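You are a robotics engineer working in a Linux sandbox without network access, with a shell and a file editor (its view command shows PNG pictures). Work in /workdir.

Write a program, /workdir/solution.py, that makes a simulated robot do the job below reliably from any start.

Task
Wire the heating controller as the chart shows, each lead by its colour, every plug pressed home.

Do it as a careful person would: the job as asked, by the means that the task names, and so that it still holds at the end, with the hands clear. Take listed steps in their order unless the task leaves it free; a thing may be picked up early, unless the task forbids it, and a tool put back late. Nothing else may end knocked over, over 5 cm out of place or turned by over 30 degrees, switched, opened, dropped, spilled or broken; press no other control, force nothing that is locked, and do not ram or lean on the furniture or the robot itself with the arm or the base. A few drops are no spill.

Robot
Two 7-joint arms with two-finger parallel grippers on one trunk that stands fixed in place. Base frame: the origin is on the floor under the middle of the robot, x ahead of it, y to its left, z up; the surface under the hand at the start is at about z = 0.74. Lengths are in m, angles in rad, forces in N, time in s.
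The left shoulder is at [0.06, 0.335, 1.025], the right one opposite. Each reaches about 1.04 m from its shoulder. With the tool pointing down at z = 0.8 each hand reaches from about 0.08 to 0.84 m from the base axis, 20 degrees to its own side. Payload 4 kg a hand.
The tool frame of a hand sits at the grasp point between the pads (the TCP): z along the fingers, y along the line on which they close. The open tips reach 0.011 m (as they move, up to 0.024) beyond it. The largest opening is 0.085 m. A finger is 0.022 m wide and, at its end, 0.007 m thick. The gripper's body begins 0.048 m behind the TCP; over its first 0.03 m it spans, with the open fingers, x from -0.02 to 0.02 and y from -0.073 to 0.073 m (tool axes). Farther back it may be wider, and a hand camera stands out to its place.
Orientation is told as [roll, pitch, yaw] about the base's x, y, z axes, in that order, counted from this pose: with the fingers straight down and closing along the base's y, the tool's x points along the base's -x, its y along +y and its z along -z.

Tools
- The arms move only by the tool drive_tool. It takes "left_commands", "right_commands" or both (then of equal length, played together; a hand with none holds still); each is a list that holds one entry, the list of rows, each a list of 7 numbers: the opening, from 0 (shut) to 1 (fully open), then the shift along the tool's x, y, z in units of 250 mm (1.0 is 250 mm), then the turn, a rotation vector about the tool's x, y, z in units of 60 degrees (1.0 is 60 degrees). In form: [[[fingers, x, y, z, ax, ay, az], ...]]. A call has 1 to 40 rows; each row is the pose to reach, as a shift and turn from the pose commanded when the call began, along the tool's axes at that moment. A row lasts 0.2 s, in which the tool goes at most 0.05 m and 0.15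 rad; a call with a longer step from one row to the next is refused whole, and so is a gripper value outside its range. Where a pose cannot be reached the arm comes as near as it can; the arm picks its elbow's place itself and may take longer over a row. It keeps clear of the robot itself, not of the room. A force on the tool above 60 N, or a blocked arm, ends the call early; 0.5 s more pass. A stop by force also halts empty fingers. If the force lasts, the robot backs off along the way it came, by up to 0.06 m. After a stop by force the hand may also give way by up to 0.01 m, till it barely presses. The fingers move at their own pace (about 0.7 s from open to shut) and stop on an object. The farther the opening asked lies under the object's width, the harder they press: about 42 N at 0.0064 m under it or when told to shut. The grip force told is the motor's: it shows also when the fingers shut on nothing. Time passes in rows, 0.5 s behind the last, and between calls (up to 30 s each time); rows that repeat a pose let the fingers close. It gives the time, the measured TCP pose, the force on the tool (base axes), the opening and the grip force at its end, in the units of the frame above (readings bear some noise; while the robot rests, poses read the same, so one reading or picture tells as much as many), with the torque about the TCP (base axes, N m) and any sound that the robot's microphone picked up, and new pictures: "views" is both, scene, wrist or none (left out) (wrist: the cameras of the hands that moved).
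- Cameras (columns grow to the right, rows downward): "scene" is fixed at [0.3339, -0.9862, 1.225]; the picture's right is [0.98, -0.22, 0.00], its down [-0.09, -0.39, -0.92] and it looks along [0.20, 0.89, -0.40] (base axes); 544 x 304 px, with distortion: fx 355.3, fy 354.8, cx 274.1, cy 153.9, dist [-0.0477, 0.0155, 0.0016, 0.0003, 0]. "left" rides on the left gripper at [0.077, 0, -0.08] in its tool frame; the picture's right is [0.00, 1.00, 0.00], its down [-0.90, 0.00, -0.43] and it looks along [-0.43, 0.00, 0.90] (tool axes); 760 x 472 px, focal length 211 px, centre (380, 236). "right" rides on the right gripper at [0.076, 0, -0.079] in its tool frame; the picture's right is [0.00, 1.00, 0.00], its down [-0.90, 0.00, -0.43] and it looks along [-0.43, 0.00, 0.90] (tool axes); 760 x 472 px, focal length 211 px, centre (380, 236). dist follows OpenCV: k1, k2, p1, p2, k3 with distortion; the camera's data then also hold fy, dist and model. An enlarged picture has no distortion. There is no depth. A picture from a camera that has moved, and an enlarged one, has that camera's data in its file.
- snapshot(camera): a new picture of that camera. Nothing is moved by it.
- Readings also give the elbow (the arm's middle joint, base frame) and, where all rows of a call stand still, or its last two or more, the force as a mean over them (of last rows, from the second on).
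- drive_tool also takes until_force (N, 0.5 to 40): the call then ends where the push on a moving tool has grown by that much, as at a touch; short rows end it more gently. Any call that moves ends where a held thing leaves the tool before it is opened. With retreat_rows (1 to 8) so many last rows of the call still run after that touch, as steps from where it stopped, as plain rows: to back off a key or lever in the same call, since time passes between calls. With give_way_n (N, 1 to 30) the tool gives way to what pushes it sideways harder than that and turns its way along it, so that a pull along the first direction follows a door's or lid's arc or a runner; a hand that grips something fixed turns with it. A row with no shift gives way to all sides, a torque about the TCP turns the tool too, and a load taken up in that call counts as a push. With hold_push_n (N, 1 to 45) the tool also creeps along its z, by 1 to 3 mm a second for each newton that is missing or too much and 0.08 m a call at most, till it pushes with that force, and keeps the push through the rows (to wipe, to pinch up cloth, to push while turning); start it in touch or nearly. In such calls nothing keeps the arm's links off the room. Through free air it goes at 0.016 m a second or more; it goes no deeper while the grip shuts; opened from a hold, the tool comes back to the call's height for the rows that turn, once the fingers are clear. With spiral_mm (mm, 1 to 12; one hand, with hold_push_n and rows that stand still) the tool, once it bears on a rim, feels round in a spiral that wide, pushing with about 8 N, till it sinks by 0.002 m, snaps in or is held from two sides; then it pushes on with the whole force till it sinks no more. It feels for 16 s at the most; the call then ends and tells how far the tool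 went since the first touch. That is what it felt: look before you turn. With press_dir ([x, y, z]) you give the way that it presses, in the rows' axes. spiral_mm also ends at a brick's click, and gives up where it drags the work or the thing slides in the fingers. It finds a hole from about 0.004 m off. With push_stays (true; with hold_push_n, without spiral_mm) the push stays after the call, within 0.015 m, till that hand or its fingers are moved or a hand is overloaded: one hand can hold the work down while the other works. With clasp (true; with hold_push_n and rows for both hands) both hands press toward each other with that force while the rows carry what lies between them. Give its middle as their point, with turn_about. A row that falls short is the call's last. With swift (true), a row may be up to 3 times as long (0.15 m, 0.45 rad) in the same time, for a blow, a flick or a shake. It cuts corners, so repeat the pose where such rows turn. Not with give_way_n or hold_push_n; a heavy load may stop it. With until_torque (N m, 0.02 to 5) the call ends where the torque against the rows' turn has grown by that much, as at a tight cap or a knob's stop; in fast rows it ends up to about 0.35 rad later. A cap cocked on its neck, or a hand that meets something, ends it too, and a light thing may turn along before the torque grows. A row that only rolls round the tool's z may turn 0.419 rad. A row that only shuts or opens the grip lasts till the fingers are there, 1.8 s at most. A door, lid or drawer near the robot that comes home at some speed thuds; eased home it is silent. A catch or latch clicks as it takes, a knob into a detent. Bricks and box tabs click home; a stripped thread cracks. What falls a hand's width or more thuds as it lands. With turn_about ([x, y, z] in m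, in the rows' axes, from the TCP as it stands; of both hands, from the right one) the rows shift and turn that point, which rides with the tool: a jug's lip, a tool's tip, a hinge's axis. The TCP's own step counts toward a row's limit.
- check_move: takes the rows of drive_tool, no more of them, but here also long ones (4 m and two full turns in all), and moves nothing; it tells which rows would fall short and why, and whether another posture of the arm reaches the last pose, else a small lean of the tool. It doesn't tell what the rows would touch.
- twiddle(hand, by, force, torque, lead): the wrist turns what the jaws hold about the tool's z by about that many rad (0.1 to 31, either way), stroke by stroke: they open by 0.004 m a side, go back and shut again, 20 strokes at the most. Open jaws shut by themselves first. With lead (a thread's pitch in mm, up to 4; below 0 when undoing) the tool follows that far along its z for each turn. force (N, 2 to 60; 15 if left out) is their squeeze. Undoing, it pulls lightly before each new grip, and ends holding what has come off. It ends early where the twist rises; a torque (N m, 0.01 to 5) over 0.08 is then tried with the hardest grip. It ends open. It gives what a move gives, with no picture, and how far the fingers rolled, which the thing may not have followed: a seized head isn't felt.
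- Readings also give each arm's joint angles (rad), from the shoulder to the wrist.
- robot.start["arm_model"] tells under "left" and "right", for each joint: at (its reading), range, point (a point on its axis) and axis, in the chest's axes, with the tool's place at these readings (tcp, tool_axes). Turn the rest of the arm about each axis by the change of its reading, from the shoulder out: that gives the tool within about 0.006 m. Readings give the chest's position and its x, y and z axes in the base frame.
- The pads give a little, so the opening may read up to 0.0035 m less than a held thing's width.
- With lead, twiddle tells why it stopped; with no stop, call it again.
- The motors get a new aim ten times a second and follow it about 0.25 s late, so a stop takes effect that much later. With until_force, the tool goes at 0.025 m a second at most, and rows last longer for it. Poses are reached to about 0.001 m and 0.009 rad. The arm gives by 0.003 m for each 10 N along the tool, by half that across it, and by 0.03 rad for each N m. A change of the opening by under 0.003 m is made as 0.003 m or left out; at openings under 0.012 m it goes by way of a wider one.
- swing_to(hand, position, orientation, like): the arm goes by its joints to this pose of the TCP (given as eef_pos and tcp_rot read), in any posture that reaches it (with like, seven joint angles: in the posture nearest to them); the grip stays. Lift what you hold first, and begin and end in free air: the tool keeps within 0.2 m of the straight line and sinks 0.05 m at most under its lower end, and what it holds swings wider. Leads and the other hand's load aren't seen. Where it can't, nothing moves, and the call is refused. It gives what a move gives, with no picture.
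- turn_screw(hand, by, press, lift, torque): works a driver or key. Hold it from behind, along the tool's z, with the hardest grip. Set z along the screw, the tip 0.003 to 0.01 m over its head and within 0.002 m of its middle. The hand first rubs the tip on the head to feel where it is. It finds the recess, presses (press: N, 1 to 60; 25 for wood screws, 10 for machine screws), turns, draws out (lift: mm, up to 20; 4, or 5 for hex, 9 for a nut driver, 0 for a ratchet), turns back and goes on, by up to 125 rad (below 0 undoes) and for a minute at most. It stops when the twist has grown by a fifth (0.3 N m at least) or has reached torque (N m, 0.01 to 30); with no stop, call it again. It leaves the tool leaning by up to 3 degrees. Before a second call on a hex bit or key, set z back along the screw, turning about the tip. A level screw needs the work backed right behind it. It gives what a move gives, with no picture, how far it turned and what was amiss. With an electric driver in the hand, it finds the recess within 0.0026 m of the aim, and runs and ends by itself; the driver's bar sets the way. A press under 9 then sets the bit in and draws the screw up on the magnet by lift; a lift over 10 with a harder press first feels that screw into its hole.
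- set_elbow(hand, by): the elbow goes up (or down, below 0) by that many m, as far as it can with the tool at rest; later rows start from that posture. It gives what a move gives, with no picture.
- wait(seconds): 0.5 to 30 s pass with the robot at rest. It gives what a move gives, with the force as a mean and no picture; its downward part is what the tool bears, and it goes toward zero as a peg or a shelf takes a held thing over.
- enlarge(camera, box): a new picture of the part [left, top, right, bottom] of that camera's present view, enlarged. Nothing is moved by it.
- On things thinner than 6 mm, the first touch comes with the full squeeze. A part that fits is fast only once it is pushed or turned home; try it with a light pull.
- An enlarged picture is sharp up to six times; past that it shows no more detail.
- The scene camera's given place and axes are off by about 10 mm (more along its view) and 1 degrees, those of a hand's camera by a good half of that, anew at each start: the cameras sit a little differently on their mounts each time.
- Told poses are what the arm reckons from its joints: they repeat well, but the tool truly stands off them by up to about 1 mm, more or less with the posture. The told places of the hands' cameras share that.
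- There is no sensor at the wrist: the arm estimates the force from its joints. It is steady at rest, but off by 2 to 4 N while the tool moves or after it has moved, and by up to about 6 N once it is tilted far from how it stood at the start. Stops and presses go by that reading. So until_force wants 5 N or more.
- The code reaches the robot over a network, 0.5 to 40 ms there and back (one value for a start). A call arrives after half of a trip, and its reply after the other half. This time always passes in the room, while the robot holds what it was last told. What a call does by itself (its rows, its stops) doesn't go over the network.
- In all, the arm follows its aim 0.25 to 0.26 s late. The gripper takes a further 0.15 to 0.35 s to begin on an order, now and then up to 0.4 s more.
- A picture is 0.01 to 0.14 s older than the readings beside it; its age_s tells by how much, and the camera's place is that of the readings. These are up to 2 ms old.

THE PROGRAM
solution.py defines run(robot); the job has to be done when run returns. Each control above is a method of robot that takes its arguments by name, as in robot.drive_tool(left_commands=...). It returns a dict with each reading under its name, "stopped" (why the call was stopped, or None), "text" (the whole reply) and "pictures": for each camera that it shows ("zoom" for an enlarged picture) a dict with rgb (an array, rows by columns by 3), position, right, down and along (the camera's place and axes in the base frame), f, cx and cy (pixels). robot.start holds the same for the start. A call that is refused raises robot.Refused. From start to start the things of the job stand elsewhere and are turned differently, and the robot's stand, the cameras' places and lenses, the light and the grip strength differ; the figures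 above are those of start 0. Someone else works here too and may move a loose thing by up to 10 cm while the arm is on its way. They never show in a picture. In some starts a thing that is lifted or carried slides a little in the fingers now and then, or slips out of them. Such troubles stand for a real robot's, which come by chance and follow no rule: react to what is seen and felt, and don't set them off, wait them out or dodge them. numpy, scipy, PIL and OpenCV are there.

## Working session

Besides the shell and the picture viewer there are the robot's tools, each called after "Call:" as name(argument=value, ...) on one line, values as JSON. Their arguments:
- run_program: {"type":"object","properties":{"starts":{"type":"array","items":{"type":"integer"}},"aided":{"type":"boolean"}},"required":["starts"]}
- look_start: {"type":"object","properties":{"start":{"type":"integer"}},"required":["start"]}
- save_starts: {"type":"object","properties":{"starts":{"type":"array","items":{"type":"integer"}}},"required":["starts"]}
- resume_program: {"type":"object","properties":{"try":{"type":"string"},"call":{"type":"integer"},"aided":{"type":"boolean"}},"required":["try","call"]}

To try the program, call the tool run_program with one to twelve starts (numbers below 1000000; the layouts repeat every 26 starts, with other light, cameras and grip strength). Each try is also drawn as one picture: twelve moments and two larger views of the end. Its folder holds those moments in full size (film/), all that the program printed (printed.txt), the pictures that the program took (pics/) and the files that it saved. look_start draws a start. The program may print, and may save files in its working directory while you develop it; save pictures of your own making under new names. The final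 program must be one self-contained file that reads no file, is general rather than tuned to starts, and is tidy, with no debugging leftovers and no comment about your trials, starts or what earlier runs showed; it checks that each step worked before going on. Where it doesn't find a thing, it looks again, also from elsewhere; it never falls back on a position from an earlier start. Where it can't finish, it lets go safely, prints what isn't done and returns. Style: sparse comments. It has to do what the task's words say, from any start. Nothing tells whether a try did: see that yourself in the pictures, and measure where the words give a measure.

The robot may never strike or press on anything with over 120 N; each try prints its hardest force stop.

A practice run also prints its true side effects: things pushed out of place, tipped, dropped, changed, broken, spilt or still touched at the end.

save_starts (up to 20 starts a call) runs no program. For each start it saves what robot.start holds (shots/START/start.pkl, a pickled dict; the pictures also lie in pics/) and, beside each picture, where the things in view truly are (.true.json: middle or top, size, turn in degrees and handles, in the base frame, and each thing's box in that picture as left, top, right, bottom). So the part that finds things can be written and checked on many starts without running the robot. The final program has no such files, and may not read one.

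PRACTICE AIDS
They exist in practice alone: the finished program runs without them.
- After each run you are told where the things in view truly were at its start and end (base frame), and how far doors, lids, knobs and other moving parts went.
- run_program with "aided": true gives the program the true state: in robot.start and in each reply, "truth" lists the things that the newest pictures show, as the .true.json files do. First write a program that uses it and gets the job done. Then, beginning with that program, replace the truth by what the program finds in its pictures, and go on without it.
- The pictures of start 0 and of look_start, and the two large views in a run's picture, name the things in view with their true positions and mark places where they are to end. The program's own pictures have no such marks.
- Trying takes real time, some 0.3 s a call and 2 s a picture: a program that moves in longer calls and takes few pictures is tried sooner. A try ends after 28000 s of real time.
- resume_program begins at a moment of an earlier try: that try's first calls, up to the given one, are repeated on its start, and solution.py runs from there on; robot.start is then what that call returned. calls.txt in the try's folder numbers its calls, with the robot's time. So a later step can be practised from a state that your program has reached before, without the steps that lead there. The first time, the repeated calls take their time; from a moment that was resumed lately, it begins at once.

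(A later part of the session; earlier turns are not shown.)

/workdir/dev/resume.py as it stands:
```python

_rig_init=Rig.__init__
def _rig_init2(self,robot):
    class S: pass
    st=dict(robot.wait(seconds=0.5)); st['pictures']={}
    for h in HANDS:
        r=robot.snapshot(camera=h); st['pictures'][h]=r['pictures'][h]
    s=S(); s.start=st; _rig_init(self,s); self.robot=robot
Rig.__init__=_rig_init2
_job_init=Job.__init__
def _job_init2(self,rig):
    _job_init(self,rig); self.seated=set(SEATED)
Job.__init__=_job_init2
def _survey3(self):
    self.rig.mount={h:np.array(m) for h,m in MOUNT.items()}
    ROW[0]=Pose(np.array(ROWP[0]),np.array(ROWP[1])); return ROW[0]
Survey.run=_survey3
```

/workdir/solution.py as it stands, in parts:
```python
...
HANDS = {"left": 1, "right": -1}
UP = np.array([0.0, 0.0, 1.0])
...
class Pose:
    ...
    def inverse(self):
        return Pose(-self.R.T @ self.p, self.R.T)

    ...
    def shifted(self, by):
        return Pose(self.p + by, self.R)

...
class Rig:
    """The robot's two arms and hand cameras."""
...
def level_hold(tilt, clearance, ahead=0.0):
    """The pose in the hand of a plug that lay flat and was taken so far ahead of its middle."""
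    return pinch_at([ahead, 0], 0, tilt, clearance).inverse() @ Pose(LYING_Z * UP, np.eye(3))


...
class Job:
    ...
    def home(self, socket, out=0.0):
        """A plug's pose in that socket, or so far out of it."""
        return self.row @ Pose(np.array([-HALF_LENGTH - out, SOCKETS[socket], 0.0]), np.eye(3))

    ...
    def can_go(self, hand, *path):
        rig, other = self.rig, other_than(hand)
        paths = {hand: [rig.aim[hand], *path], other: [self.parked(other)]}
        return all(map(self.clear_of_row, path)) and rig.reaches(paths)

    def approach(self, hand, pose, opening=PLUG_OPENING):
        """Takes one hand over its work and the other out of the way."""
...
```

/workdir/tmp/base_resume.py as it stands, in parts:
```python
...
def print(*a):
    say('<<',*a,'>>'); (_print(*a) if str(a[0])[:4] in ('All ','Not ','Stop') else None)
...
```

Call:
run_program(starts=[5524,5551,5578,5605,5632,5659,5686,5713,5740,5767,5794,5821])

```text
start 5524: the program ran to its end; ended at 580 s after 358 calls; force stops 0; side effects: none; picture: runs/029_start5524/film.png
truly, at the start (base frame, m): red lead middle [0.538, 0.131, 0.743]; red lead plug middle [0.65, 0.198, 0.747], turned -69.0 degrees; red lead plug middle [0.68, 0.124, 0.747], turned -69.0 degrees; blue lead middle [0.541, 0.3, 0.743]; blue lead plug middle [0.644, 0.39, 0.747], turned -66.0 degrees; blue lead plug middle [0.677, 0.317, 0.747], turned -66.0 degrees; yellow lead middle [0.49, -0.017, 0.744]; yellow lead plug middle [0.58, 0.086, 0.747], turned -57.0 degrees; yellow lead plug middle [0.623, 0.019, 0.747], turned -58.0 degrees; green lead middle [0.461, -0.215, 0.743]; green lead plug middle [0.595, -0.244, 0.747], turned -119.0 degrees; green lead plug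 middle [0.556, -0.314, 0.747], turned -119.0 degrees; white lead middle [0.502, -0.069, 0.744]; white lead plug middle [0.639, -0.054, 0.748], turned -101.0 degrees; white lead plug middle [0.622, -0.133, 0.747], turned -99.0 degrees; black lead middle [0.51, -0.364, 0.743]
truly, at the end (base frame, m): red lead middle [0.608, 0.201, 0.755]; red lead plug middle [0.711, 0.345, 0.774], turned -90.0 degrees; red lead plug middle [0.711, 0.035, 0.774], turned -92.0 degrees; blue lead middle [0.597, 0.104, 0.754]; blue lead plug middle [0.711, 0.24, 0.774], turned -89.0 degrees; blue lead plug middle [0.711, -0.033, 0.774], turned -90.0 degrees; yellow lead middle [0.605, -0.019, 0.758]; yellow lead plug middle [0.711, 0.135, 0.774], turned -89.0 degrees; yellow lead plug middle [0.711, -0.101, 0.774], turned -89.0 degrees; green lead middle [0.592, -0.117, 0.757]; green lead plug middle [0.711, 0.001, 0.774], turned -90.0 degrees; green lead plug middle [0.711, -0.235, 0.774], turned -90.0 degrees; white lead middle [0.602, -0.197, 0.755]; white lead plug middle [0.711, -0.067, 0.774], turned -90.0 degrees; white lead plug middle [0.711, -0.34, 0.774], turned -91.0 degrees; black lead middle [0.605, -0.29, 0.757]
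green plug, port 2: its cord runs under another lead
yellow plug, tank sensor: its cord runs under another lead
red plug, heating pump: its cord runs under another lead
red plug, heating pump: its cord runs under another lead
green plug, port 2: its cord runs under another lead
All twelve plugs are home.

start 5551: the program ran to its end; ended at 586 s after 383 calls; force stops 0; side effects: none; picture: runs/029_start5551/film.png
truly, at the start (base frame, m): red lead middle [0.33, 0.14, 0.743]; red lead plug middle [0.456, 0.193, 0.747], turned -84.0 degrees; red lead plug middle [0.464, 0.114, 0.747], turned -84.0 degrees; blue lead middle [0.407, 0.266, 0.743]; blue lead plug middle [0.509, 0.357, 0.747], turned -65.0 degrees; blue lead plug middle [0.543, 0.285, 0.747], turned -65.0 degrees; yellow lead middle [0.434, 0.074, 0.743]; yellow lead plug middle [0.557, 0.147, 0.747], turned -106.0 degrees; yellow lead plug middle [0.535, 0.071, 0.747], turned -106.0 degrees; green lead middle [0.287, -0.121, 0.741]; green lead plug middle [0.423, -0.136, 0.747], turned -113.0 degrees; green lead plug middle [0.392, -0.209, 0.748], turned -113.0 degrees; white lead middle [0.402, -0.174, 0.743]; white lead plug middle [0.511, -0.092, 0.747], turned -70.0 degrees; white lead plug middle [0.539, -0.167, 0.747], turned -70.0 degrees; black lead middle [0.356, -0.433, 0.743]
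truly, at the end (base frame, m): red lead middle [0.506, 0.19, 0.755]; red lead plug middle [0.611, 0.345, 0.774], turned -90.0 degrees; red lead plug middle [0.611, 0.035, 0.774], turned -90.0 degrees; blue lead middle [0.497, 0.103, 0.756]; blue lead plug middle [0.611, 0.24, 0.774], turned -90.0 degrees; blue lead plug middle [0.611, -0.033, 0.774], turned -90.0 degrees; yellow lead middle [0.509, -0.018, 0.758]; yellow lead plug middle [0.611, 0.135, 0.774], turned -90.0 degrees; yellow lead plug middle [0.611, -0.101, 0.774], turned -90.0 degrees; green lead middle [0.491, -0.116, 0.754]; green lead plug middle [0.611, 0.001, 0.774], turned -90.0 degrees; green lead plug middle [0.61, -0.235, 0.773], turned -90.0 degrees; white lead middle [0.497, -0.202, 0.754]; white lead plug middle [0.611, -0.067, 0.774], turned -89.0 degrees; white lead plug middle [0.611, -0.34, 0.774], turned -90.0 degrees; black lead middle [0.505, -0.29, 0.757]
yellow plug, port 5: the plug is under a cord
yellow plug, port 5: the plug is under a cord
yellow plug, port 5: its cord runs under another lead
yellow plug, port 5: the plug is under a cord
All twelve plugs are home.

start 5578: the program ran to its end; ended at 522 s after 340 calls; force stops 0; side effects: none; picture: runs/029_start5578/film.png
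truly, at the start (base frame, m): red lead middle [0.499, 0.143, 0.743]; red lead plug middle [0.633, 0.172, 0.747], turned -95.0 degrees; red lead plug middle [0.627, 0.092, 0.747], turned -95.0 degrees; blue lead middle [0.38, 0.3, 0.743]; blue lead plug middle [0.516, 0.316, 0.747], turned -100.0 degrees; blue lead plug middle [0.502, 0.237, 0.747], turned -100.0 degrees; yellow lead middle [0.404, 0.0, 0.743]; yellow lead plug middle [0.541, 0.005, 0.747], turned -105.0 degrees; yellow lead plug middle [0.521, -0.072, 0.747], turned -105.0 degrees; green lead middle [0.391, -0.337, 0.743]; green lead plug middle [0.522, -0.298, 0.747], turned -90.0 degrees; green lead plug middle [0.522, -0.378, 0.747], turned -90.0 degrees; white lead middle [0.48, -0.141, 0.743]; white lead plug middle [0.601, -0.062, 0.747], turned -87.0 degrees; white lead plug middle [0.606, -0.142, 0.747], turned -87.0 degrees; black lead middle [0.448, -0.494, 0.743]
truly, at the end (base frame, m): red lead middle [0.567, 0.142, 0.768]; red lead plug middle [0.661, 0.295, 0.774], turned -90.0 degrees; red lead plug middle [0.661, -0.015, 0.774], turned -90.0 degrees; blue lead middle [0.547, 0.053, 0.757]; blue lead plug middle [0.661, 0.19, 0.774], turned -90.0 degrees; blue lead plug middle [0.661, -0.083, 0.774], turned -90.0 degrees; yellow lead middle [0.541, -0.033, 0.755]; yellow lead plug middle [0.661, 0.085, 0.774], turned -90.0 degrees; yellow lead plug middle [0.661, -0.151, 0.774], turned -90.0 degrees; green lead middle [0.544, -0.162, 0.756]; green lead plug middle [0.661, -0.049, 0.774], turned -90.0 degrees; green lead plug middle [0.66, -0.285, 0.774], turned -90.0 degrees; white lead middle [0.549, -0.265, 0.755]; white lead plug middle [0.661, -0.117, 0.774], turned -90.0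 degrees; white lead plug middle [0.661, -0.39, 0.774], turned -90.0 degrees; black lead middle [0.555, -0.339, 0.758]
green plug, port 2: its cord runs under another lead
red plug, heating pump: no hand can take the plug where it lies
All twelve plugs are home.

start 5605: the program ran to its end; ended at 554 s after 414 calls; force stops 0; side effects: none; picture: runs/029_start5605/film.png
truly, at the start (base frame, m): red lead middle [0.423, 0.215, 0.743]; red lead plug middle [0.539, 0.288, 0.747], turned -75.0 degrees; red lead plug middle [0.56, 0.21, 0.747], turned -75.0 degrees; blue lead middle [0.509, 0.486, 0.743]; blue lead plug middle [0.647, 0.482, 0.747], turned -109.0 degrees; blue lead plug middle [0.621, 0.406, 0.747], turned -109.0 degrees; yellow lead middle [0.533, 0.195, 0.743]; yellow lead plug middle [0.661, 0.244, 0.747], turned -86.0 degrees; yellow lead plug middle [0.666, 0.164, 0.747], turned -86.0 degrees; green lead middle [0.548, -0.237, 0.743]; green lead plug middle [0.632, -0.128, 0.747], turned -61.0 degrees; green lead plug middle [0.671, -0.199, 0.747], turned -61.0 degrees; white lead middle [0.471, 0.053, 0.743]; white lead plug middle [0.606, 0.031, 0.747], turned -116.0 degrees; white lead plug middle [0.571, -0.041, 0.747], turned -116.0 degrees; black lead middle [0.467, -0.271, 0.743]
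truly, at the end (base frame, m): red lead middle [0.606, 0.285, 0.755]; red lead plug middle [0.711, 0.445, 0.774], turned -90.0 degrees; red lead plug middle [0.711, 0.135, 0.774], turned -90.0 degrees; blue lead middle [0.63, 0.206, 0.765]; blue lead plug middle [0.711, 0.34, 0.774], turned -89.0 degrees; blue lead plug middle [0.711, 0.067, 0.774], turned -90.0 degrees; yellow lead middle [0.591, 0.112, 0.755]; yellow lead plug middle [0.711, 0.235, 0.774], turned -90.0 degrees; yellow lead plug middle [0.711, -0.001, 0.774], turned -90.0 degrees; green lead middle [0.594, -0.026, 0.755]; green lead plug middle [0.711, 0.101, 0.774], turned -90.0 degrees; green lead plug middle [0.711, -0.135, 0.774], turned -90.0 degrees; white lead middle [0.598, -0.101, 0.755]; white lead plug middle [0.711, 0.033, 0.774], turned -90.0 degrees; white lead plug middle [0.711, -0.24, 0.774], turned -90.0 degrees; black lead middle [0.605, -0.19, 0.757]
white plug, room thermostat: its cord runs under another lead
white plug, room thermostat: the fingers met something beside the cord
white plug, room thermostat: its cord runs under another lead
blue plug, port 3: the hand did not get to its place
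blue plug, port 3: the hand did not get to its place
blue plug, port 3: the hand did not get to its place
All twelve plugs are home.

start 5632: the program ran to its end; ended at 634 s after 415 calls; force stops 0; side effects: none; picture: runs/029_start5632/film.png
truly, at the start (base frame, m): red lead middle [0.369, 0.166, 0.743]; red lead plug middle [0.503, 0.195, 0.747], turned -95.0 degrees; red lead plug middle [0.497, 0.116, 0.747], turned -95.0 degrees; blue lead middle [0.364, 0.309, 0.743]; blue lead plug middle [0.501, 0.311, 0.747], turned -106.0 degrees; blue lead plug middle [0.478, 0.234, 0.747], turned -106.0 degrees; yellow lead middle [0.413, -0.053, 0.743]; yellow lead plug middle [0.547, -0.022, 0.747], turned -94.0 degrees; yellow lead plug middle [0.542, -0.101, 0.747], turned -94.0 degrees; green lead middle [0.427, -0.266, 0.744]; green lead plug middle [0.565, -0.258, 0.747], turned -99.0 degrees; green lead plug middle [0.544, -0.336, 0.747], turned -101.0 degrees; white lead middle [0.422, -0.251, 0.743]; white lead plug middle [0.545, -0.22, 0.747], turned -94.0 degrees; white lead plug middle [0.561, -0.299, 0.747], turned -99.0 degrees; black lead middle [0.36, -0.372, 0.743]
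truly, at the end (base frame, m): red lead middle [0.505, 0.141, 0.757]; red lead plug middle [0.611, 0.295, 0.774], turned -90.0 degrees; red lead plug middle [0.611, -0.015, 0.774], turned -90.0 degrees; blue lead middle [0.496, 0.056, 0.756]; blue lead plug middle [0.61, 0.189, 0.774], turned -87.0 degrees; blue lead plug middle [0.611, -0.083, 0.774], turned -91.0 degrees; yellow lead middle [0.492, -0.034, 0.753]; yellow lead plug middle [0.611, 0.085, 0.774], turned -90.0 degrees; yellow lead plug middle [0.611, -0.151, 0.774], turned -90.0 degrees; green lead middle [0.491, -0.168, 0.755]; green lead plug middle [0.611, -0.049, 0.774], turned -90.0 degrees; green lead plug middle [0.611, -0.285, 0.774], turned -90.0 degrees; white lead middle [0.497, -0.249, 0.756]; white lead plug middle [0.611, -0.117, 0.774], turned -90.0 degrees; white lead plug middle [0.611, -0.39, 0.774], turned -90.0 degrees; black lead middle [0.505, -0.341, 0.757]
red plug, heating pump: the plug is under a cord
white plug, room thermostat: its cord runs under another lead
green plug, study valve: it could be taken by its front only, and was laid in the open
red plug, port 1: its cord runs under another lead
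red plug, heating pump: the plug is under a cord
red plug, port 1: the plug is under a cord
All twelve plugs are home.

start 5659: the program ran to its end; ended at 540 s after 330 calls; force stops 0; side effects: none; picture: runs/029_start5659/film.png
truly, at the start (base frame, m): red lead middle [0.394, 0.204, 0.743]; red lead plug middle [0.505, 0.283, 0.747], turned -72.0 degrees; red lead plug middle [0.531, 0.207, 0.747], turned -75.0 degrees; blue lead middle [0.472, 0.437, 0.743]; blue lead plug middle [0.61, 0.44, 0.747], turned -106.0 degrees; blue lead plug middle [0.588, 0.363, 0.747], turned -106.0 degrees; yellow lead middle [0.501, 0.205, 0.744]; yellow lead plug middle [0.633, 0.243, 0.747], turned -91.0 degrees; yellow lead plug middle [0.632, 0.163, 0.747], turned -91.0 degrees; green lead middle [0.458, -0.178, 0.743]; green lead plug middle [0.584, -0.124, 0.747], turned -84.0 degrees; green lead plug middle [0.593, -0.203, 0.747], turned -84.0 degrees; white lead middle [0.477, 0.099, 0.743]; white lead plug middle [0.616, 0.114, 0.747], turned -101.0 degrees; white lead plug middle [0.596, 0.037, 0.747], turned -104.0 degrees; black lead middle [0.332, -0.346, 0.741]
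truly, at the end (base frame, m): red lead middle [0.557, 0.294, 0.755]; red lead plug middle [0.661, 0.445, 0.774], turned -90.0 degrees; red lead plug middle [0.661, 0.135, 0.774], turned -90.0 degrees; blue lead middle [0.547, 0.204, 0.756]; blue lead plug middle [0.661, 0.34, 0.774], turned -90.0 degrees; blue lead plug middle [0.661, 0.067, 0.774], turned -90.0 degrees; yellow lead middle [0.541, 0.119, 0.755]; yellow lead plug middle [0.661, 0.235, 0.774], turned -90.0 degrees; yellow lead plug middle [0.661, -0.001, 0.774], turned -90.0 degrees; green lead middle [0.543, -0.01, 0.756]; green lead plug middle [0.661, 0.101, 0.774], turned -90.0 degrees; green lead plug middle [0.661, -0.135, 0.774], turned -90.0 degrees; white lead middle [0.547, -0.102, 0.755]; white lead plug middle [0.661, 0.033, 0.774], turned -89.0 degrees; white lead plug middle [0.661, -0.24, 0.774], turned -91.0 degrees; black lead middle [0.555, -0.19, 0.757]
green plug, port 2: its cord runs under another lead
red plug, heating pump: its cord runs under another lead
green plug, port 2: its cord runs under another lead
All twelve plugs are home.

start 5686: the program ran to its end; ended at 470 s after 312 calls; force stops 0; side effects: none; picture: runs/029_start5686/film.png
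truly, at the start (base frame, m): red lead middle [0.41, 0.072, 0.743]; red lead plug middle [0.54, 0.116, 0.747], turned -89.0 degrees; red lead plug middle [0.542, 0.036, 0.747], turned -89.0 degrees; blue lead middle [0.346, 0.288, 0.743]; blue lead plug middle [0.482, 0.275, 0.747], turned -112.0 degrees; blue lead plug middle [0.452, 0.201, 0.747], turned -112.0 degrees; yellow lead middle [0.376, -0.177, 0.744]; yellow lead plug middle [0.511, -0.148, 0.747], turned -95.0 degrees; yellow lead plug middle [0.504, -0.228, 0.747], turned -95.0 degrees; green lead middle [0.413, -0.391, 0.743]; green lead plug middle [0.534, -0.32, 0.747], turned -74.0 degrees; green lead plug middle [0.547, -0.399, 0.747], turned -78.0 degrees; white lead middle [0.449, -0.213, 0.743]; white lead plug middle [0.581, -0.177, 0.747], turned -91.0 degrees; white lead plug middle [0.58, -0.257, 0.747], turned -91.0 degrees; black lead middle [0.351, -0.516, 0.743]
truly, at the end (base frame, m): red lead middle [0.506, 0.089, 0.755]; red lead plug middle [0.611, 0.245, 0.774], turned -90.0 degrees; red lead plug middle [0.611, -0.065, 0.774], turned -90.0 degrees; blue lead middle [0.497, 0.004, 0.757]; blue lead plug middle [0.611, 0.14, 0.774], turned -90.0 degrees; blue lead plug middle [0.611, -0.133, 0.774], turned -90.0 degrees; yellow lead middle [0.491, -0.085, 0.754]; yellow lead plug middle [0.611, 0.035, 0.774], turned -90.0 degrees; yellow lead plug middle [0.611, -0.201, 0.774], turned -90.0 degrees; green lead middle [0.491, -0.221, 0.755]; green lead plug middle [0.611, -0.099, 0.774], turned -89.0 degrees; green lead plug middle [0.611, -0.335, 0.774], turned -90.0 degrees; white lead middle [0.498, -0.3, 0.754]; white lead plug middle [0.611, -0.167, 0.774], turned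 -90.0 degrees; white lead plug middle [0.611, -0.44, 0.774], turned -90.0 degrees; black lead middle [0.505, -0.39, 0.757]
All twelve plugs are home.

start 5713: the program ran to its end; ended at 512 s after 329 calls; force stops 0; side effects: none; picture: runs/029_start5713/film.png
truly, at the start (base frame, m): red lead middle [0.443, 0.08, 0.743]; red lead plug middle [0.537, 0.18, 0.747], turned -61.0 degrees; red lead plug middle [0.576, 0.11, 0.748], turned -61.0 degrees; blue lead middle [0.515, 0.264, 0.743]; blue lead plug middle [0.653, 0.258, 0.747], turned -109.0 degrees; blue lead plug middle [0.626, 0.182, 0.747], turned -109.0 degrees; yellow lead middle [0.511, 0.044, 0.744]; yellow lead plug middle [0.647, 0.067, 0.747], turned -98.0 degrees; yellow lead plug middle [0.636, -0.012, 0.747], turned -98.0 degrees; green lead middle [0.443, -0.206, 0.744]; green lead plug middle [0.563, -0.131, 0.747], turned -74.0 degrees; green lead plug middle [0.576, -0.21, 0.747], turned -72.0 degrees; white lead middle [0.516, -0.13, 0.743]; white lead plug middle [0.67, -0.122, 0.747], turned -104.0 degrees; white lead plug middle [0.615, -0.192, 0.747], turned -88.0 degrees; black lead middle [0.41, -0.325, 0.743]
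truly, at the end (base frame, m): red lead middle [0.606, 0.187, 0.757]; red lead plug middle [0.711, 0.345, 0.774], turned -89.0 degrees; red lead plug middle [0.711, 0.035, 0.774], turned -90.0 degrees; blue lead middle [0.597, 0.104, 0.757]; blue lead plug middle [0.711, 0.24, 0.774], turned -90.0 degrees; blue lead plug middle [0.711, -0.033, 0.774], turned -90.0 degrees; yellow lead middle [0.592, 0.024, 0.754]; yellow lead plug middle [0.711, 0.135, 0.774], turned -90.0 degrees; yellow lead plug middle [0.711, -0.101, 0.774], turned -91.0 degrees; green lead middle [0.591, -0.122, 0.755]; green lead plug middle [0.711, 0.001, 0.774], turned -90.0 degrees; green lead plug middle [0.711, -0.235, 0.774], turned -90.0 degrees; white lead middle [0.597, -0.203, 0.755]; white lead plug middle [0.711, -0.067, 0.774], turned -89.0 degrees; white lead plug middle [0.711, -0.34, 0.774], turned -90.0 degrees; black lead middle [0.605, -0.29, 0.757]
red plug, port 1: its cord runs under another lead
red plug, port 1: its cord runs under another lead
red plug, port 1: its cord runs under another lead
All twelve plugs are home.

start 5740: the program ran to its end; ended at 510 s after 321 calls; force stops 0; side effects: none; picture: runs/029_start5740/film.png
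truly, at the start (base frame, m): red lead middle [0.421, 0.074, 0.743]; red lead plug middle [0.539, 0.143, 0.747], turned -77.0 degrees; red lead plug middle [0.558, 0.066, 0.747], turned -77.0 degrees; blue lead middle [0.509, 0.244, 0.743]; blue lead plug middle [0.614, 0.332, 0.747], turned -67.0 degrees; blue lead plug middle [0.645, 0.258, 0.747], turned -67.0 degrees; yellow lead middle [0.442, -0.151, 0.744]; yellow lead plug middle [0.57, -0.104, 0.747], turned -84.0 degrees; yellow lead plug middle [0.578, -0.182, 0.747], turned -88.0 degrees; green lead middle [0.442, -0.276, 0.744]; green lead plug middle [0.579, -0.267, 0.747], turned -103.0 degrees; green lead plug middle [0.561, -0.345, 0.748], turned -102.0 degrees; white lead middle [0.541, -0.108, 0.743]; white lead plug middle [0.654, -0.038, 0.747], turned -75.0 degrees; white lead plug middle [0.678, -0.103, 0.747], turned -72.0 degrees; black lead middle [0.502, -0.372, 0.743]
truly, at the end (base frame, m): red lead middle [0.606, 0.138, 0.754]; red lead plug middle [0.711, 0.295, 0.774], turned -90.0 degrees; red lead plug middle [0.711, -0.015, 0.774], turned -90.0 degrees; blue lead middle [0.597, 0.055, 0.756]; blue lead plug middle [0.711, 0.19, 0.774], turned -90.0 degrees; blue lead plug middle [0.711, -0.083, 0.774], turned -90.0 degrees; yellow lead middle [0.618, -0.079, 0.759]; yellow lead plug middle [0.71, 0.084, 0.774], turned -87.0 degrees; yellow lead plug middle [0.711, -0.151, 0.774], turned -90.0 degrees; green lead middle [0.591, -0.168, 0.756]; green lead plug middle [0.711, -0.049, 0.774], turned -90.0 degrees; green lead plug middle [0.711, -0.285, 0.774], turned -90.0 degrees; white lead middle [0.624, -0.212, 0.761]; white lead plug middle [0.711, -0.117, 0.774], turned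 -90.0 degrees; white lead plug middle [0.711, -0.39, 0.774], turned -91.0 degrees; black lead middle [0.605, -0.34, 0.756]
green plug, port 2: its cord runs under another lead
black plug, port 6: the plug is under a cord
All twelve plugs are home.

start 5767: the program ran to its end; ended at 460 s after 306 calls; force stops 0; side effects: none; picture: runs/029_start5767/film.png
truly, at the start (base frame, m): red lead middle [0.502, 0.202, 0.743]; red lead plug middle [0.639, 0.194, 0.747], turned -110.0 degrees; red lead plug middle [0.611, 0.119, 0.747], turned -109.0 degrees; blue lead middle [0.452, 0.242, 0.744]; blue lead plug middle [0.58, 0.27, 0.747], turned -94.0 degrees; blue lead plug middle [0.586, 0.192, 0.747], turned -100.0 degrees; yellow lead middle [0.497, -0.019, 0.743]; yellow lead plug middle [0.622, 0.038, 0.747], turned -83.0 degrees; yellow lead plug middle [0.632, -0.042, 0.747], turned -83.0 degrees; green lead middle [0.527, -0.343, 0.743]; green lead plug middle [0.641, -0.267, 0.747], turned -72.0 degrees; green lead plug middle [0.665, -0.344, 0.747], turned -72.0 degrees; white lead middle [0.529, -0.149, 0.743]; white lead plug middle [0.65, -0.084, 0.747], turned -78.0 degrees; white lead plug middle [0.666, -0.162, 0.747], turned -78.0 degrees; black lead middle [0.509, -0.454, 0.743]
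truly, at the end (base frame, m): red lead middle [0.605, 0.14, 0.757]; red lead plug middle [0.711, 0.295, 0.774], turned -90.0 degrees; red lead plug middle [0.711, -0.015, 0.774], turned -90.0 degrees; blue lead middle [0.597, 0.057, 0.755]; blue lead plug middle [0.711, 0.19, 0.774], turned -90.0 degrees; blue lead plug middle [0.711, -0.083, 0.774], turned -90.0 degrees; yellow lead middle [0.591, -0.033, 0.755]; yellow lead plug middle [0.711, 0.085, 0.774], turned -89.0 degrees; yellow lead plug middle [0.711, -0.151, 0.774], turned -90.0 degrees; green lead middle [0.609, -0.197, 0.759]; green lead plug middle [0.711, -0.049, 0.774], turned -89.0 degrees; green lead plug middle [0.711, -0.285, 0.774], turned -90.0 degrees; white lead middle [0.597, -0.255, 0.756]; white lead plug middle [0.711, -0.117, 0.774], turned -89.0 degrees; white lead plug middle [0.71, -0.39, 0.774], turned -90.0 degrees; black lead middle [0.616, -0.317, 0.76]
green plug, study valve: the plug is under a cord
All twelve plugs are home.

start 5794: the program ran to its end; ended at 490 s after 321 calls; force stops 0; side effects: none; picture: runs/029_start5794/film.png
truly, at the start (base frame, m): red lead middle [0.464, 0.22, 0.744]; red lead plug middle [0.603, 0.241, 0.747], turned -98.0 degrees; red lead plug middle [0.585, 0.163, 0.747], turned -102.0 degrees; blue lead middle [0.42, 0.321, 0.743]; blue lead plug middle [0.517, 0.416, 0.747], turned -60.0 degrees; blue lead plug middle [0.556, 0.347, 0.747], turned -63.0 degrees; yellow lead middle [0.464, -0.024, 0.744]; yellow lead plug middle [0.599, 0.006, 0.747], turned -95.0 degrees; yellow lead plug middle [0.591, -0.074, 0.747], turned -95.0 degrees; green lead middle [0.382, -0.195, 0.743]; green lead plug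 middle [0.518, -0.179, 0.747], turned -100.0 degrees; green lead plug middle [0.504, -0.258, 0.747], turned -100.0 degrees; white lead middle [0.408, -0.064, 0.743]; white lead plug middle [0.542, -0.036, 0.747], turned -95.0 degrees; white lead plug middle [0.535, -0.116, 0.747], turned -95.0 degrees; black lead middle [0.406, -0.446, 0.743]
truly, at the end (base frame, m): red lead middle [0.556, 0.239, 0.755]; red lead plug middle [0.661, 0.395, 0.774], turned -90.0 degrees; red lead plug middle [0.661, 0.085, 0.774], turned -90.0 degrees; blue lead middle [0.547, 0.151, 0.757]; blue lead plug middle [0.661, 0.29, 0.774], turned -89.0 degrees; blue lead plug middle [0.661, 0.017, 0.774], turned -90.0 degrees; yellow lead middle [0.541, 0.068, 0.755]; yellow lead plug middle [0.661, 0.185, 0.774], turned -90.0 degrees; yellow lead plug middle [0.661, -0.051, 0.774], turned -90.0 degrees; green lead middle [0.541, -0.064, 0.757]; green lead plug middle [0.661, 0.051, 0.774], turned -90.0 degrees; green lead plug middle [0.661, -0.185, 0.774], turned -90.0 degrees; white lead middle [0.548, -0.151, 0.754]; white lead plug middle [0.66, -0.017, 0.774], turned -90.0 degrees; white lead plug middle [0.661, -0.29, 0.774], turned -90.0 degrees; black lead middle [0.555, -0.24, 0.757]
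All twelve plugs are home.

start 5821: the program ran to its end; ended at 614 s after 391 calls; force stops 0; side effects: none; picture: runs/029_start5821/film.png
truly, at the start (base frame, m): red lead middle [0.496, 0.105, 0.743]; red lead plug middle [0.625, 0.151, 0.747], turned -87.0 degrees; red lead plug middle [0.628, 0.071, 0.747], turned -87.0 degrees; blue lead middle [0.414, 0.276, 0.743]; blue lead plug middle [0.538, 0.336, 0.747], turned -81.0 degrees; blue lead plug middle [0.55, 0.257, 0.747], turned -81.0 degrees; yellow lead middle [0.451, -0.032, 0.743]; yellow lead plug middle [0.58, -0.001, 0.747], turned -88.0 degrees; yellow lead plug middle [0.584, -0.081, 0.747], turned -88.0 degrees; green lead middle [0.469, -0.325, 0.743]; green lead plug middle [0.592, -0.265, 0.747], turned -81.0 degrees; green lead plug middle [0.605, -0.344, 0.747], turned -81.0 degrees; white lead middle [0.41, -0.177, 0.743]; white lead plug middle [0.519, -0.093, 0.747], turned -69.0 degrees; white lead plug middle [0.547, -0.168, 0.747], turned -69.0 degrees; black lead middle [0.388, -0.493, 0.743]
truly, at the end (base frame, m): red lead middle [0.556, 0.137, 0.758]; red lead plug middle [0.661, 0.295, 0.774], turned -90.0 degrees; red lead plug middle [0.661, -0.015, 0.774], turned -90.0 degrees; blue lead middle [0.547, 0.056, 0.756]; blue lead plug middle [0.661, 0.19, 0.774], turned -90.0 degrees; blue lead plug middle [0.661, -0.083, 0.774], turned -90.0 degrees; yellow lead middle [0.541, -0.028, 0.754]; yellow lead plug middle [0.661, 0.085, 0.774], turned -90.0 degrees; yellow lead plug middle [0.661, -0.151, 0.774], turned -90.0 degrees; green lead middle [0.541, -0.166, 0.754]; green lead plug middle [0.661, -0.049, 0.774], turned -90.0 degrees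; green lead plug middle [0.661, -0.285, 0.774], turned -91.0 degrees; white lead middle [0.547, -0.254, 0.756]; white lead plug middle [0.661, -0.117, 0.774], turned -90.0 degrees; white lead plug middle [0.661, -0.39, 0.774], turned -90.0 degrees; black lead middle [0.555, -0.34, 0.757]
white plug, port 4: its cord runs under another lead
red plug, port 1: the plug is under a cord
red plug, port 1: the plug slipped out of the fingers
red plug, port 1: its cord runs under another lead
blue plug, hall valve: its cord runs under another lead
All twelve plugs are home.
```

```bash
cd /workdir; ls runs/029_start5605; cat runs/029_start5605/printed.txt; wc runs/029_start5605/calls.txt; cut -c1-200 runs/029_start5605/calls.txt | sed -n 1,12p
```

```text
calls.txt
film
film.png
pics
printed.txt
solution.py
white plug, room thermostat: its cord runs under another lead
white plug, room thermostat: the fingers met something beside the cord
white plug, room thermostat: its cord runs under another lead
blue plug, port 3: the hand did not get to its place
blue plug, port 3: the hand did not get to its place
blue plug, port 3: the hand did not get to its place
All twelve plugs are home.
 414 1656 9005 runs/029_start5605/calls.txt
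1 1.8 s drive_tool
2 13.9 s swing_to
3 25.8 s swing_to
4 28.1 s drive_tool
5 28.1 s enlarge
6 28.1 s enlarge
7 28.2 s enlarge
8 28.2 s enlarge
9 30.1 s drive_tool
10 30.1 s enlarge
11 30.2 s enlarge
12 32.2 s drive_tool
```

```bash
cd /workdir; cat tmp/ovs.py; cat tmp/mp.py; cat dev/mkresume.py; cat dev/build.sh; ls dev tmp | head -150
```

```text
# overview pairs of a final-build run: RUN [first last] ; stitched left/right crops
import sys,cv2,numpy as np,glob,json
run=sys.argv[1]
calls={int(l.split()[0]):l.split() for l in open(f'/workdir/runs/{run}/calls.txt') if l[0].isdigit()}
ov=[]
for f in sorted(glob.glob(f'/workdir/runs/{run}/pics/*_zoom.json')):
    n=int(f.split('/')[-1].split('_')[0]); d=json.load(open(f))
    if d['along'][2]<-0.85 and d['position'][2]>1.08 and 340<d['f']<400: ov.append((n,d['position'][1]))
ov.sort()
pairs=[(a,b) for (a,ya),(b,yb) in zip(ov,ov[1:]) if b==a+1 and ya>yb and ya-yb>0.4 and ya-yb<0.55]
print([(i,a,calls[a][1]) for i,(a,b) in enumerate(pairs)])
if len(sys.argv)>2:
    ims=[]
    for i in map(int,sys.argv[2].split(',')):
        a,b=pairs[i]
        L,R=[cv2.imread(f'/workdir/runs/{run}/pics/{n:03d}_zoom.png') for n in (a,b)]
        im=np.hstack([R[:,60:660],L[:,100:700]]); im=cv2.resize(im,None,fx=0.625,fy=0.625,interpolation=cv2.INTER_AREA)
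        cv2.putText(im,f'{i} t={calls[a][1]}',(5,20),0,0.6,(0,255,255),2); ims.append(im)
    while len(ims)%2: ims.append(ims[0]*0)
    cv2.imwrite('/workdir/tmp/a.png',np.vstack([np.hstack(ims[i:i+2]) for i in range(0,len(ims),2)]))
import sys,cv2,numpy as np,glob
run=sys.argv[1]; ids=[int(a) for a in sys.argv[2].split(',')]; cols=int(sys.argv[3]) if len(sys.argv)>3 else 3
w=1500//cols
ims=[]
for n in ids:
    im=cv2.imread(f'/workdir/runs/{run}/pics/{n:03d}_zoom.png'); im=cv2.resize(im,(w,int(w*472/760)),interpolation=cv2.INTER_AREA)
    cv2.putText(im,str(n),(5,20),0,0.7,(0,255,255),2); ims.append(im)
while len(ims)%cols: ims.append(ims[0]*0)
cv2.imwrite('/workdir/tmp/a.png',np.vstack([np.hstack(ims[i:i+cols]) for i in range(0,len(ims),cols)]))
import sys,subprocess; sys.path.insert(0,'/workdir/tmp')
from rep import *
run,t=sys.argv[1],float(sys.argv[2])
L=getlog(run); g=min(groups(L),key=lambda g:abs(g[0]['time']-t))
subprocess.run(['dev/build.sh'])
with open('solution.py','a') as f:
    f.write(open('dev/resume.py').read())
    f.write('SEATED=%r\nMOUNT=%r\nROWP=%r\n'%(g[0]['note']['seated'],{e['hand']:e['mount'].tolist() for e in g},[x.tolist() for x in L['row']]))
print(g[0]['time'],[l for l in open(f'runs/{run}/calls.txt') if abs(float(l.split()[1])-g[0]['time'])<0.3] )
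#!/bin/sh
cd /workdir
if [ "$1" = final ]; then cat src/*.py | grep -v '#dev$' > solution.py; else cat src/*.py dev/hook.py > solution.py; fi
python -m py_compile solution.py && rm -rf __pycache__
dev:
ba0.py
ba1.py
base0.py
build.sh
ed.py
hook.py
lib.py
meas.py
mkresume.py
mont.py
ov.py
resume.py

tmp:
a.png
acc.py
arc.py
b.png
base_resume.py
bl.py
blk.py
cal0.pkl
cal1.pkl
cal2.pkl
cl.py
col.py
det.py
e.py
edge.py
exp1.py
expA.py
fq.py
g.py
harm.py
harm.txt
ih.py
ih2.py
ihc.py
iht.py
ihv.py
ihz.py
ims.pkl
insp.pkl
insp.py
lay.py
mem.py
mp.py
ovs.py
pins.py
pl.py
prof.py
rep.py
rows.py
sc0.png
sc1.png
sc2.png
sib.npy
sib.py
solution_018.py
solution_025.py
solution_027.py
src_018
src_025
src_027
st.py
sum.py
tug.py
```

```bash
cd /workdir; cp solution.py tmp/solution_029.py; cp -r src tmp/src_029; cat dev/hook.py; cat dev/resume.py; python tmp/ovs.py 029_start5605; awk '{printf "%s:%s:%s ", $1,$2,substr($4,1,2)}' runs/029_start5605/calls.txt | fold -w 220 | tail -12
```

```text
# ---- development only ----
import pickle, time, sys
np.set_printoptions(precision=4,suppress=True,linewidth=200)
LOG=[]
NOTE={}
ROW=[None]; SIGHT=[]
_look=Rig.look
def _look2(self,hand,zoom,point=None,place=(0.5,0.5),corrected=True):
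    v=_look(self,hand,zoom,point,place,corrected)
    if corrected:
        LOG.append(dict(by=sys._getframe(1).f_code.co_name,hand=hand,view=(cv2.imencode('.png',v.rgb)[1],v.camera.p,v.camera.R,v.f,v.middle),mount=self.mount[hand].copy(),tool=(self.pose(hand).p,self.pose(hand).R),width=self.width(hand),time=self.reading['time'],truth=self.robot.truth,point=point,note=dict(NOTE)))
    return v
Rig.look=_look2
_srun=Survey.run
def _srun2(self):
    ROW[0]=_srun(self); SIGHT.extend((h,(v.camera.p,v.camera.R,v.f,v.middle),w,p) for h,v,w,p in self.sightings); return ROW[0]
Survey.run=_srun2
class _Robot:
    def __init__(self,robot): self.r=robot; self.truth=robot.start.get('truth')
    def __getattr__(self,n): return getattr(self.r,n)
    def enlarge(self,**kw):
        r=self.r.enlarge(**kw); self.truth=r.get('truth'); return r
_out=open('detail.txt','w')
def say(*a): _out.write(' '.join(map(str,a))+' '); _out.flush()
_print=print
def print(*a):
    say('<<',*a,'>>'); (_print(*a) if str(a[0])[:4] in ('All ','Not ','Stop') else None)
NOW=[0]
SCENES={}
def note_plan(job,planner,socket):
    loose=frozenset(planner.scene.plugs); NOW[0]=job.rig.reading['time']
    say("\n%.0f %s (%.1f/%.1f)" % (NOW[0], socket[:7], planner.cost(socket, loose)-1.01*planner.rests[loose-{socket}], planner.cost(socket, loose)))
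    NOTE.update(socket=socket, colour=COLOUR_AT[socket])
    SCENES[NOTE['n']]=dict(socket=socket,plugs={s:(p.pose.p,p.pose.R,p.quality) for s,p in planner.scene.plugs.items()})
_run=run
def run(robot):
    try: _run(_Robot(robot))
    finally: pickle.dump(dict(log=LOG,sight=SIGHT,scenes=SCENES,row=ROW[0] and (ROW[0].p,ROW[0].R)),open('log.pkl','wb'))
Rig.force=lambda self,hand: np.array(self.reading[hand + "_wrist_force"], float)

_rig_init=Rig.__init__
def _rig_init2(self,robot):
    class S: pass
    st=dict(robot.wait(seconds=0.5)); st['pictures']={}
    for h in HANDS:
        r=robot.snapshot(camera=h); st['pictures'][h]=r['pictures'][h]
    s=S(); s.start=st; _rig_init(self,s); self.robot=robot
Rig.__init__=_rig_init2
_job_init=Job.__init__
def _job_init2(self,rig):
    _job_init(self,rig); self.seated=set(SEATED)
Job.__init__=_job_init2
def _survey3(self):
    self.rig.mount={h:np.array(m) for h,m in MOUNT.items()}
    ROW[0]=Pose(np.array(ROWP[0]),np.array(ROWP[1])); return ROW[0]
Survey.run=_survey3
[(0, 26, '45.3'), (1, 53, '89.4'), (2, 79, '128.5'), (3, 105, '172.6'), (4, 130, '204.8'), (5, 154, '238.1'), (6, 178, '282.5'), (7, 202, '316.9'), (8, 225, '354.9'), (9, 248, '391.8'), (10, 271, '404.8'), (11, 293, '418.4'), (12, 316, '466.2'), (13, 343, '486.5')]
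:335.8:ch 218:338.7:dr 219:338.7:en 220:340.4:dr 221:343.1:dr 222:344.6:dr 223:346.1:dr 224:353.6:dr 225:354.9:dr 226:354.9:en 227:355.7:ch 228:356.8:dr 229:358.5:dr 230:360.0:dr 231:361.2:dr 232:362.5:dr 233:363.8:dr 23
4:364.7:dr 235:367.0:dr 236:367.0:en 237:367.4:en 238:367.8:ch 239:370.7:dr 240:370.7:en 241:373.2:dr 242:375.9:dr 243:377.9:dr 244:379.4:dr 245:389.7:dr 246:391.0:dr 247:391.0:en 248:391.8:ch 249:392.9:dr 250:394.6:dr 2
51:396.1:dr 252:397.2:dr 253:398.3:dr 254:399.6:dr 255:400.7:dr 256:403.4:dr 257:403.4:en 258:403.7:en 259:404.7:ch 260:404.7:ch 261:404.7:ch 262:404.7:ch 263:404.7:ch 264:404.8:ch 265:404.8:ch 266:404.8:ch 267:404.8:ch 
268:404.8:ch 269:404.8:ch 270:404.8:ch 271:404.8:ch 272:408.1:dr 273:408.1:en 274:409.3:dr 275:411.8:dr 276:413.1:dr 277:414.2:dr 278:416.9:dr 279:416.9:en 280:417.2:en 281:418.3:ch 282:418.3:ch 283:418.3:ch 284:418.3:ch
 285:418.3:ch 286:418.4:ch 287:418.4:ch 288:418.4:ch 289:418.4:ch 290:418.4:ch 291:418.4:ch 292:418.4:ch 293:418.4:ch 294:421.3:dr 295:421.3:en 296:422.7:dr 297:425.2:dr 298:426.5:dr 299:428.2:dr 300:434.9:dr 301:436.3:d
r 302:437.6:dr 303:438.7:dr 304:441.0:dr 305:441.0:en 306:441.1:en 307:441.5:ch 308:444.5:dr 309:444.5:en 310:446.3:dr 311:448.8:dr 312:450.1:dr 313:451.6:dr 314:464.9:dr 315:466.2:dr 316:466.2:en 317:467.2:ch 318:468.1:
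dr 319:469.8:dr 320:471.3:dr 321:472.4:dr 322:473.7:dr 323:475.0:dr 324:475.9:dr 325:478.6:dr 326:478.6:en 327:478.8:en 328:478.9:en 329:479.0:en 330:480.9:dr 331:480.9:en 332:481.0:en 333:481.2:en 334:481.3:en 335:481.4
:en 336:481.5:en 337:481.7:en 338:481.8:en 339:483.9:dr 340:486.3:dr 341:486.3:en 342:486.4:en 343:486.5:en 344:486.7:en 345:488.5:dr 346:488.5:en 347:488.7:en 348:488.9:en 349:489.0:en 350:489.1:en 351:489.2:en 352:489.
4:en 353:489.5:en 354:492.4:dr 355:495.7:dr 356:497.0:dr 357:499.7:dr 358:501.0:dr 359:501.9:dr 360:503.4:dr 361:504.5:dr 362:505.6:dr 363:506.9:dr 364:507.8:dr 365:510.5:dr 366:510.5:en 367:510.7:en 368:510.8:en 369:510
.9:en 370:512.7:dr 371:512.7:en 372:512.8:en 373:512.9:en 374:513.1:en 375:513.2:en 376:513.3:en 377:513.5:en 378:513.6:en 379:517.6:dr 380:518.9:dr 381:521.4:dr 382:522.7:dr 383:523.6:dr 384:525.1:dr 385:526.2:dr 386:52
7.5:dr 387:528.8:dr 388:529.7:dr 389:531.0:dr 390:534.1:dr 391:535.4:dr 392:538.1:dr 393:539.4:dr 394:540.3:dr 395:541.8:dr 396:542.9:dr 397:544.2:dr 398:545.5:dr 399:546.6:dr 400:549.3:dr 401:549.3:en 402:549.4:en 403:5
49.5:en 404:549.7:en 405:551.6:dr 406:551.6:en 407:551.8:en 408:551.9:en 409:552.0:en 410:552.1:en 411:552.3:en 412:552.5:en 413:552.6:en 414:553.7:dr 
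```

```bash
cd /workdir; python tmp/mp.py 029_start5605 331,332,333,334,335,336,337,338,406,407,408,409 4; dev/build.sh final; cat >> solution.py <<'EOF'

def run(robot):
    class S: pass
    st=dict(robot.wait(seconds=0.5)); st['pictures']={}
    for h in HANDS:
        r=robot.snapshot(camera=h); st['pictures'][h]=r['pictures'][h]
    s=S(); s.start=st
    rig=Rig(s); rig.robot=robot
    job=Job(rig); job.row=Pose(np.array([0.725,0.05,0.774]),np.eye(3))
    for h in HANDS: print(h, rig.reading[h+'_joint angles'], rig.reading[h+'_eef_pos'])
    held = level_hold(job.TILTS[0], 0.003)
    grasp = job.home('port 3', 0.001) @ held.inverse()
    print([(h,job.can_go(h,grasp.shifted(0.1*UP),grasp)) for h in HANDS])
    try: job.approach('left', grasp.shifted(0.1*UP))
    except Trouble as t: print(t)
    print(rig.reading['text'], grasp.shifted(0.1*UP).p)
EOF
```

```text
[ WARN:0@0.015] global loadsave.cpp:275 findDecoder imread_('/workdir/runs/029_start5605/pics/331_zoom.png'): can't open/read file: check file path/integrity
Traceback (most recent call last):
  File "/workdir/tmp/mp.py", line 6, in <module>
    im=cv2.imread(f'/workdir/runs/{run}/pics/{n:03d}_zoom.png'); im=cv2.resize(im,(w,int(w*472/760)),interpolation=cv2.INTER_AREA)
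                                                                    ~~~~~~~~~~^^^^^^^^^^^^^^^^^^^^^^^^^^^^^^^^^^^^^^^^^^^^^^^^^^^^
cv2.error: OpenCV(4.12.0) /io/opencv/modules/imgproc/src/resize.cpp:4208: error: (-215:Assertion failed) !ssize.empty() in function 'resize'
```

View /workdir/tmp/a.png

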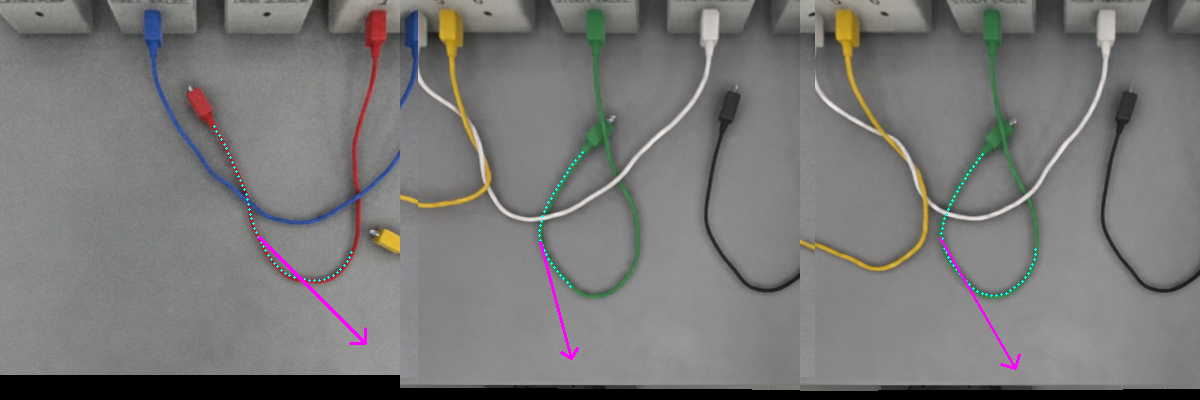

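Call:
resume_program(try="029_start5605", call=338)

```text
start 5605: the program ran to its end; ended at 486 s after 6 calls; force stops 0; side effects: none; picture: runs/030_start5605/film.png
truly, at the start (base frame, m): red lead middle [0.423, 0.215, 0.743]; red lead plug middle [0.539, 0.288, 0.747], turned -75.0 degrees; red lead plug middle [0.56, 0.21, 0.747], turned -75.0 degrees; blue lead middle [0.509, 0.486, 0.743]; blue lead plug middle [0.647, 0.482, 0.747], turned -109.0 degrees; blue lead plug middle [0.621, 0.406, 0.747], turned -109.0 degrees; yellow lead middle [0.533, 0.195, 0.743]; yellow lead plug middle [0.661, 0.244, 0.747], turned -86.0 degrees; yellow lead plug middle [0.666, 0.164, 0.747], turned -86.0 degrees; green lead middle [0.548, -0.237, 0.743]; green lead plug middle [0.632, -0.128, 0.747], turned -61.0 degrees; green lead plug middle [0.671, -0.199, 0.747], turned -61.0 degrees; white lead middle [0.471, 0.053, 0.743]; white lead plug middle [0.606, 0.031, 0.747], turned -116.0 degrees; white lead plug middle [0.571, -0.041, 0.747], turned -116.0 degrees; black lead middle [0.467, -0.271, 0.743]
truly, at the end (base frame, m): red lead middle [0.606, 0.285, 0.755]; red lead plug middle [0.711, 0.445, 0.774], turned -90.0 degrees; red lead plug middle [0.711, 0.135, 0.774], turned -90.0 degrees; blue lead middle [0.63, 0.206, 0.765]; blue lead plug middle [0.711, 0.34, 0.774], turned -89.0 degrees; blue lead plug middle [0.711, 0.067, 0.774], turned -90.0 degrees; yellow lead middle [0.591, 0.111, 0.755]; yellow lead plug middle [0.711, 0.235, 0.774], turned -89.0 degrees; yellow lead plug middle [0.711, -0.001, 0.774], turned -90.0 degrees; green lead middle [0.594, -0.026, 0.755]; green lead plug middle [0.711, 0.101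, 0.774], turned -90.0 degrees; green lead plug middle [0.711, -0.135, 0.774], turned -90.0 degrees; white lead middle [0.598, -0.101, 0.755]; white lead plug middle [0.711, 0.033, 0.774], turned -90.0 degrees; white lead plug middle [0.711, -0.24, 0.774], turned -90.0 degrees; black lead middle [0.605, -0.19, 0.757]
left [3.061, -1.257, 1.649, 0.649, -1.822, -1.772, -0.583] [0.7143, 0.1804, 0.9202]
right [0.321, 1.232, -0.635, 0.19, -2.538, -1.754, -0.438] [0.7149, -0.076, 0.9193]
[('left', False), ('right', True)]
the hand did not get to its place
time: 485.6
left_eef_pos: [0.6991, 0.1045, 0.9209]
left_tcp_rot: [-0.003, -0.181, 0.005]
left_wrist_force: [0.1, 0.3, -0.4]
left_ft_torque: [-0.17, -0.11, 0.01]
left_width: 0.0216
left_finger_force: 0.0
left_joint angles: [3.06, -1.21, 1.663, 0.976, -1.784, -1.581, -0.894]
left_elbow: [0.4509, 0.3499, 1.1799]
left hand out of reach, approached as far as the arm can: row 5 (row 5: joint 1 at its end (1 is at the shoulder); short by 0.037 m and 0.087 rad)
right_eef_pos: [0.5923, -0.2598, 0.9541]
right_tcp_rot: [-0.001, 0.002, -0.002]
right_wrist_force: [0.4, -1.9, -0.1]
right_ft_torque: [0.19, -0.01, -0.07]
right_width: 0.0853
right_finger_force: 0.2
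right_joint angles: [-0.253, 0.728, -0.745, 1.285, -2.655, -1.312, -0.487]
right_elbow: [0.326, -0.406, 1.3419]
left joints allow a turn about the tool's z of: [3.84, -2.094]
right joints allow a turn about the tool's z of: [2.793, -4.014]
chest position: [0.0002, -0.0001, 1.0248]
chest axes: [[1.0, 0.0, 0.0], [0.0, 1.0, 0.0], [0.0, 0.0, 1.0]] [0.70365893 0.067      0.89601219]
```

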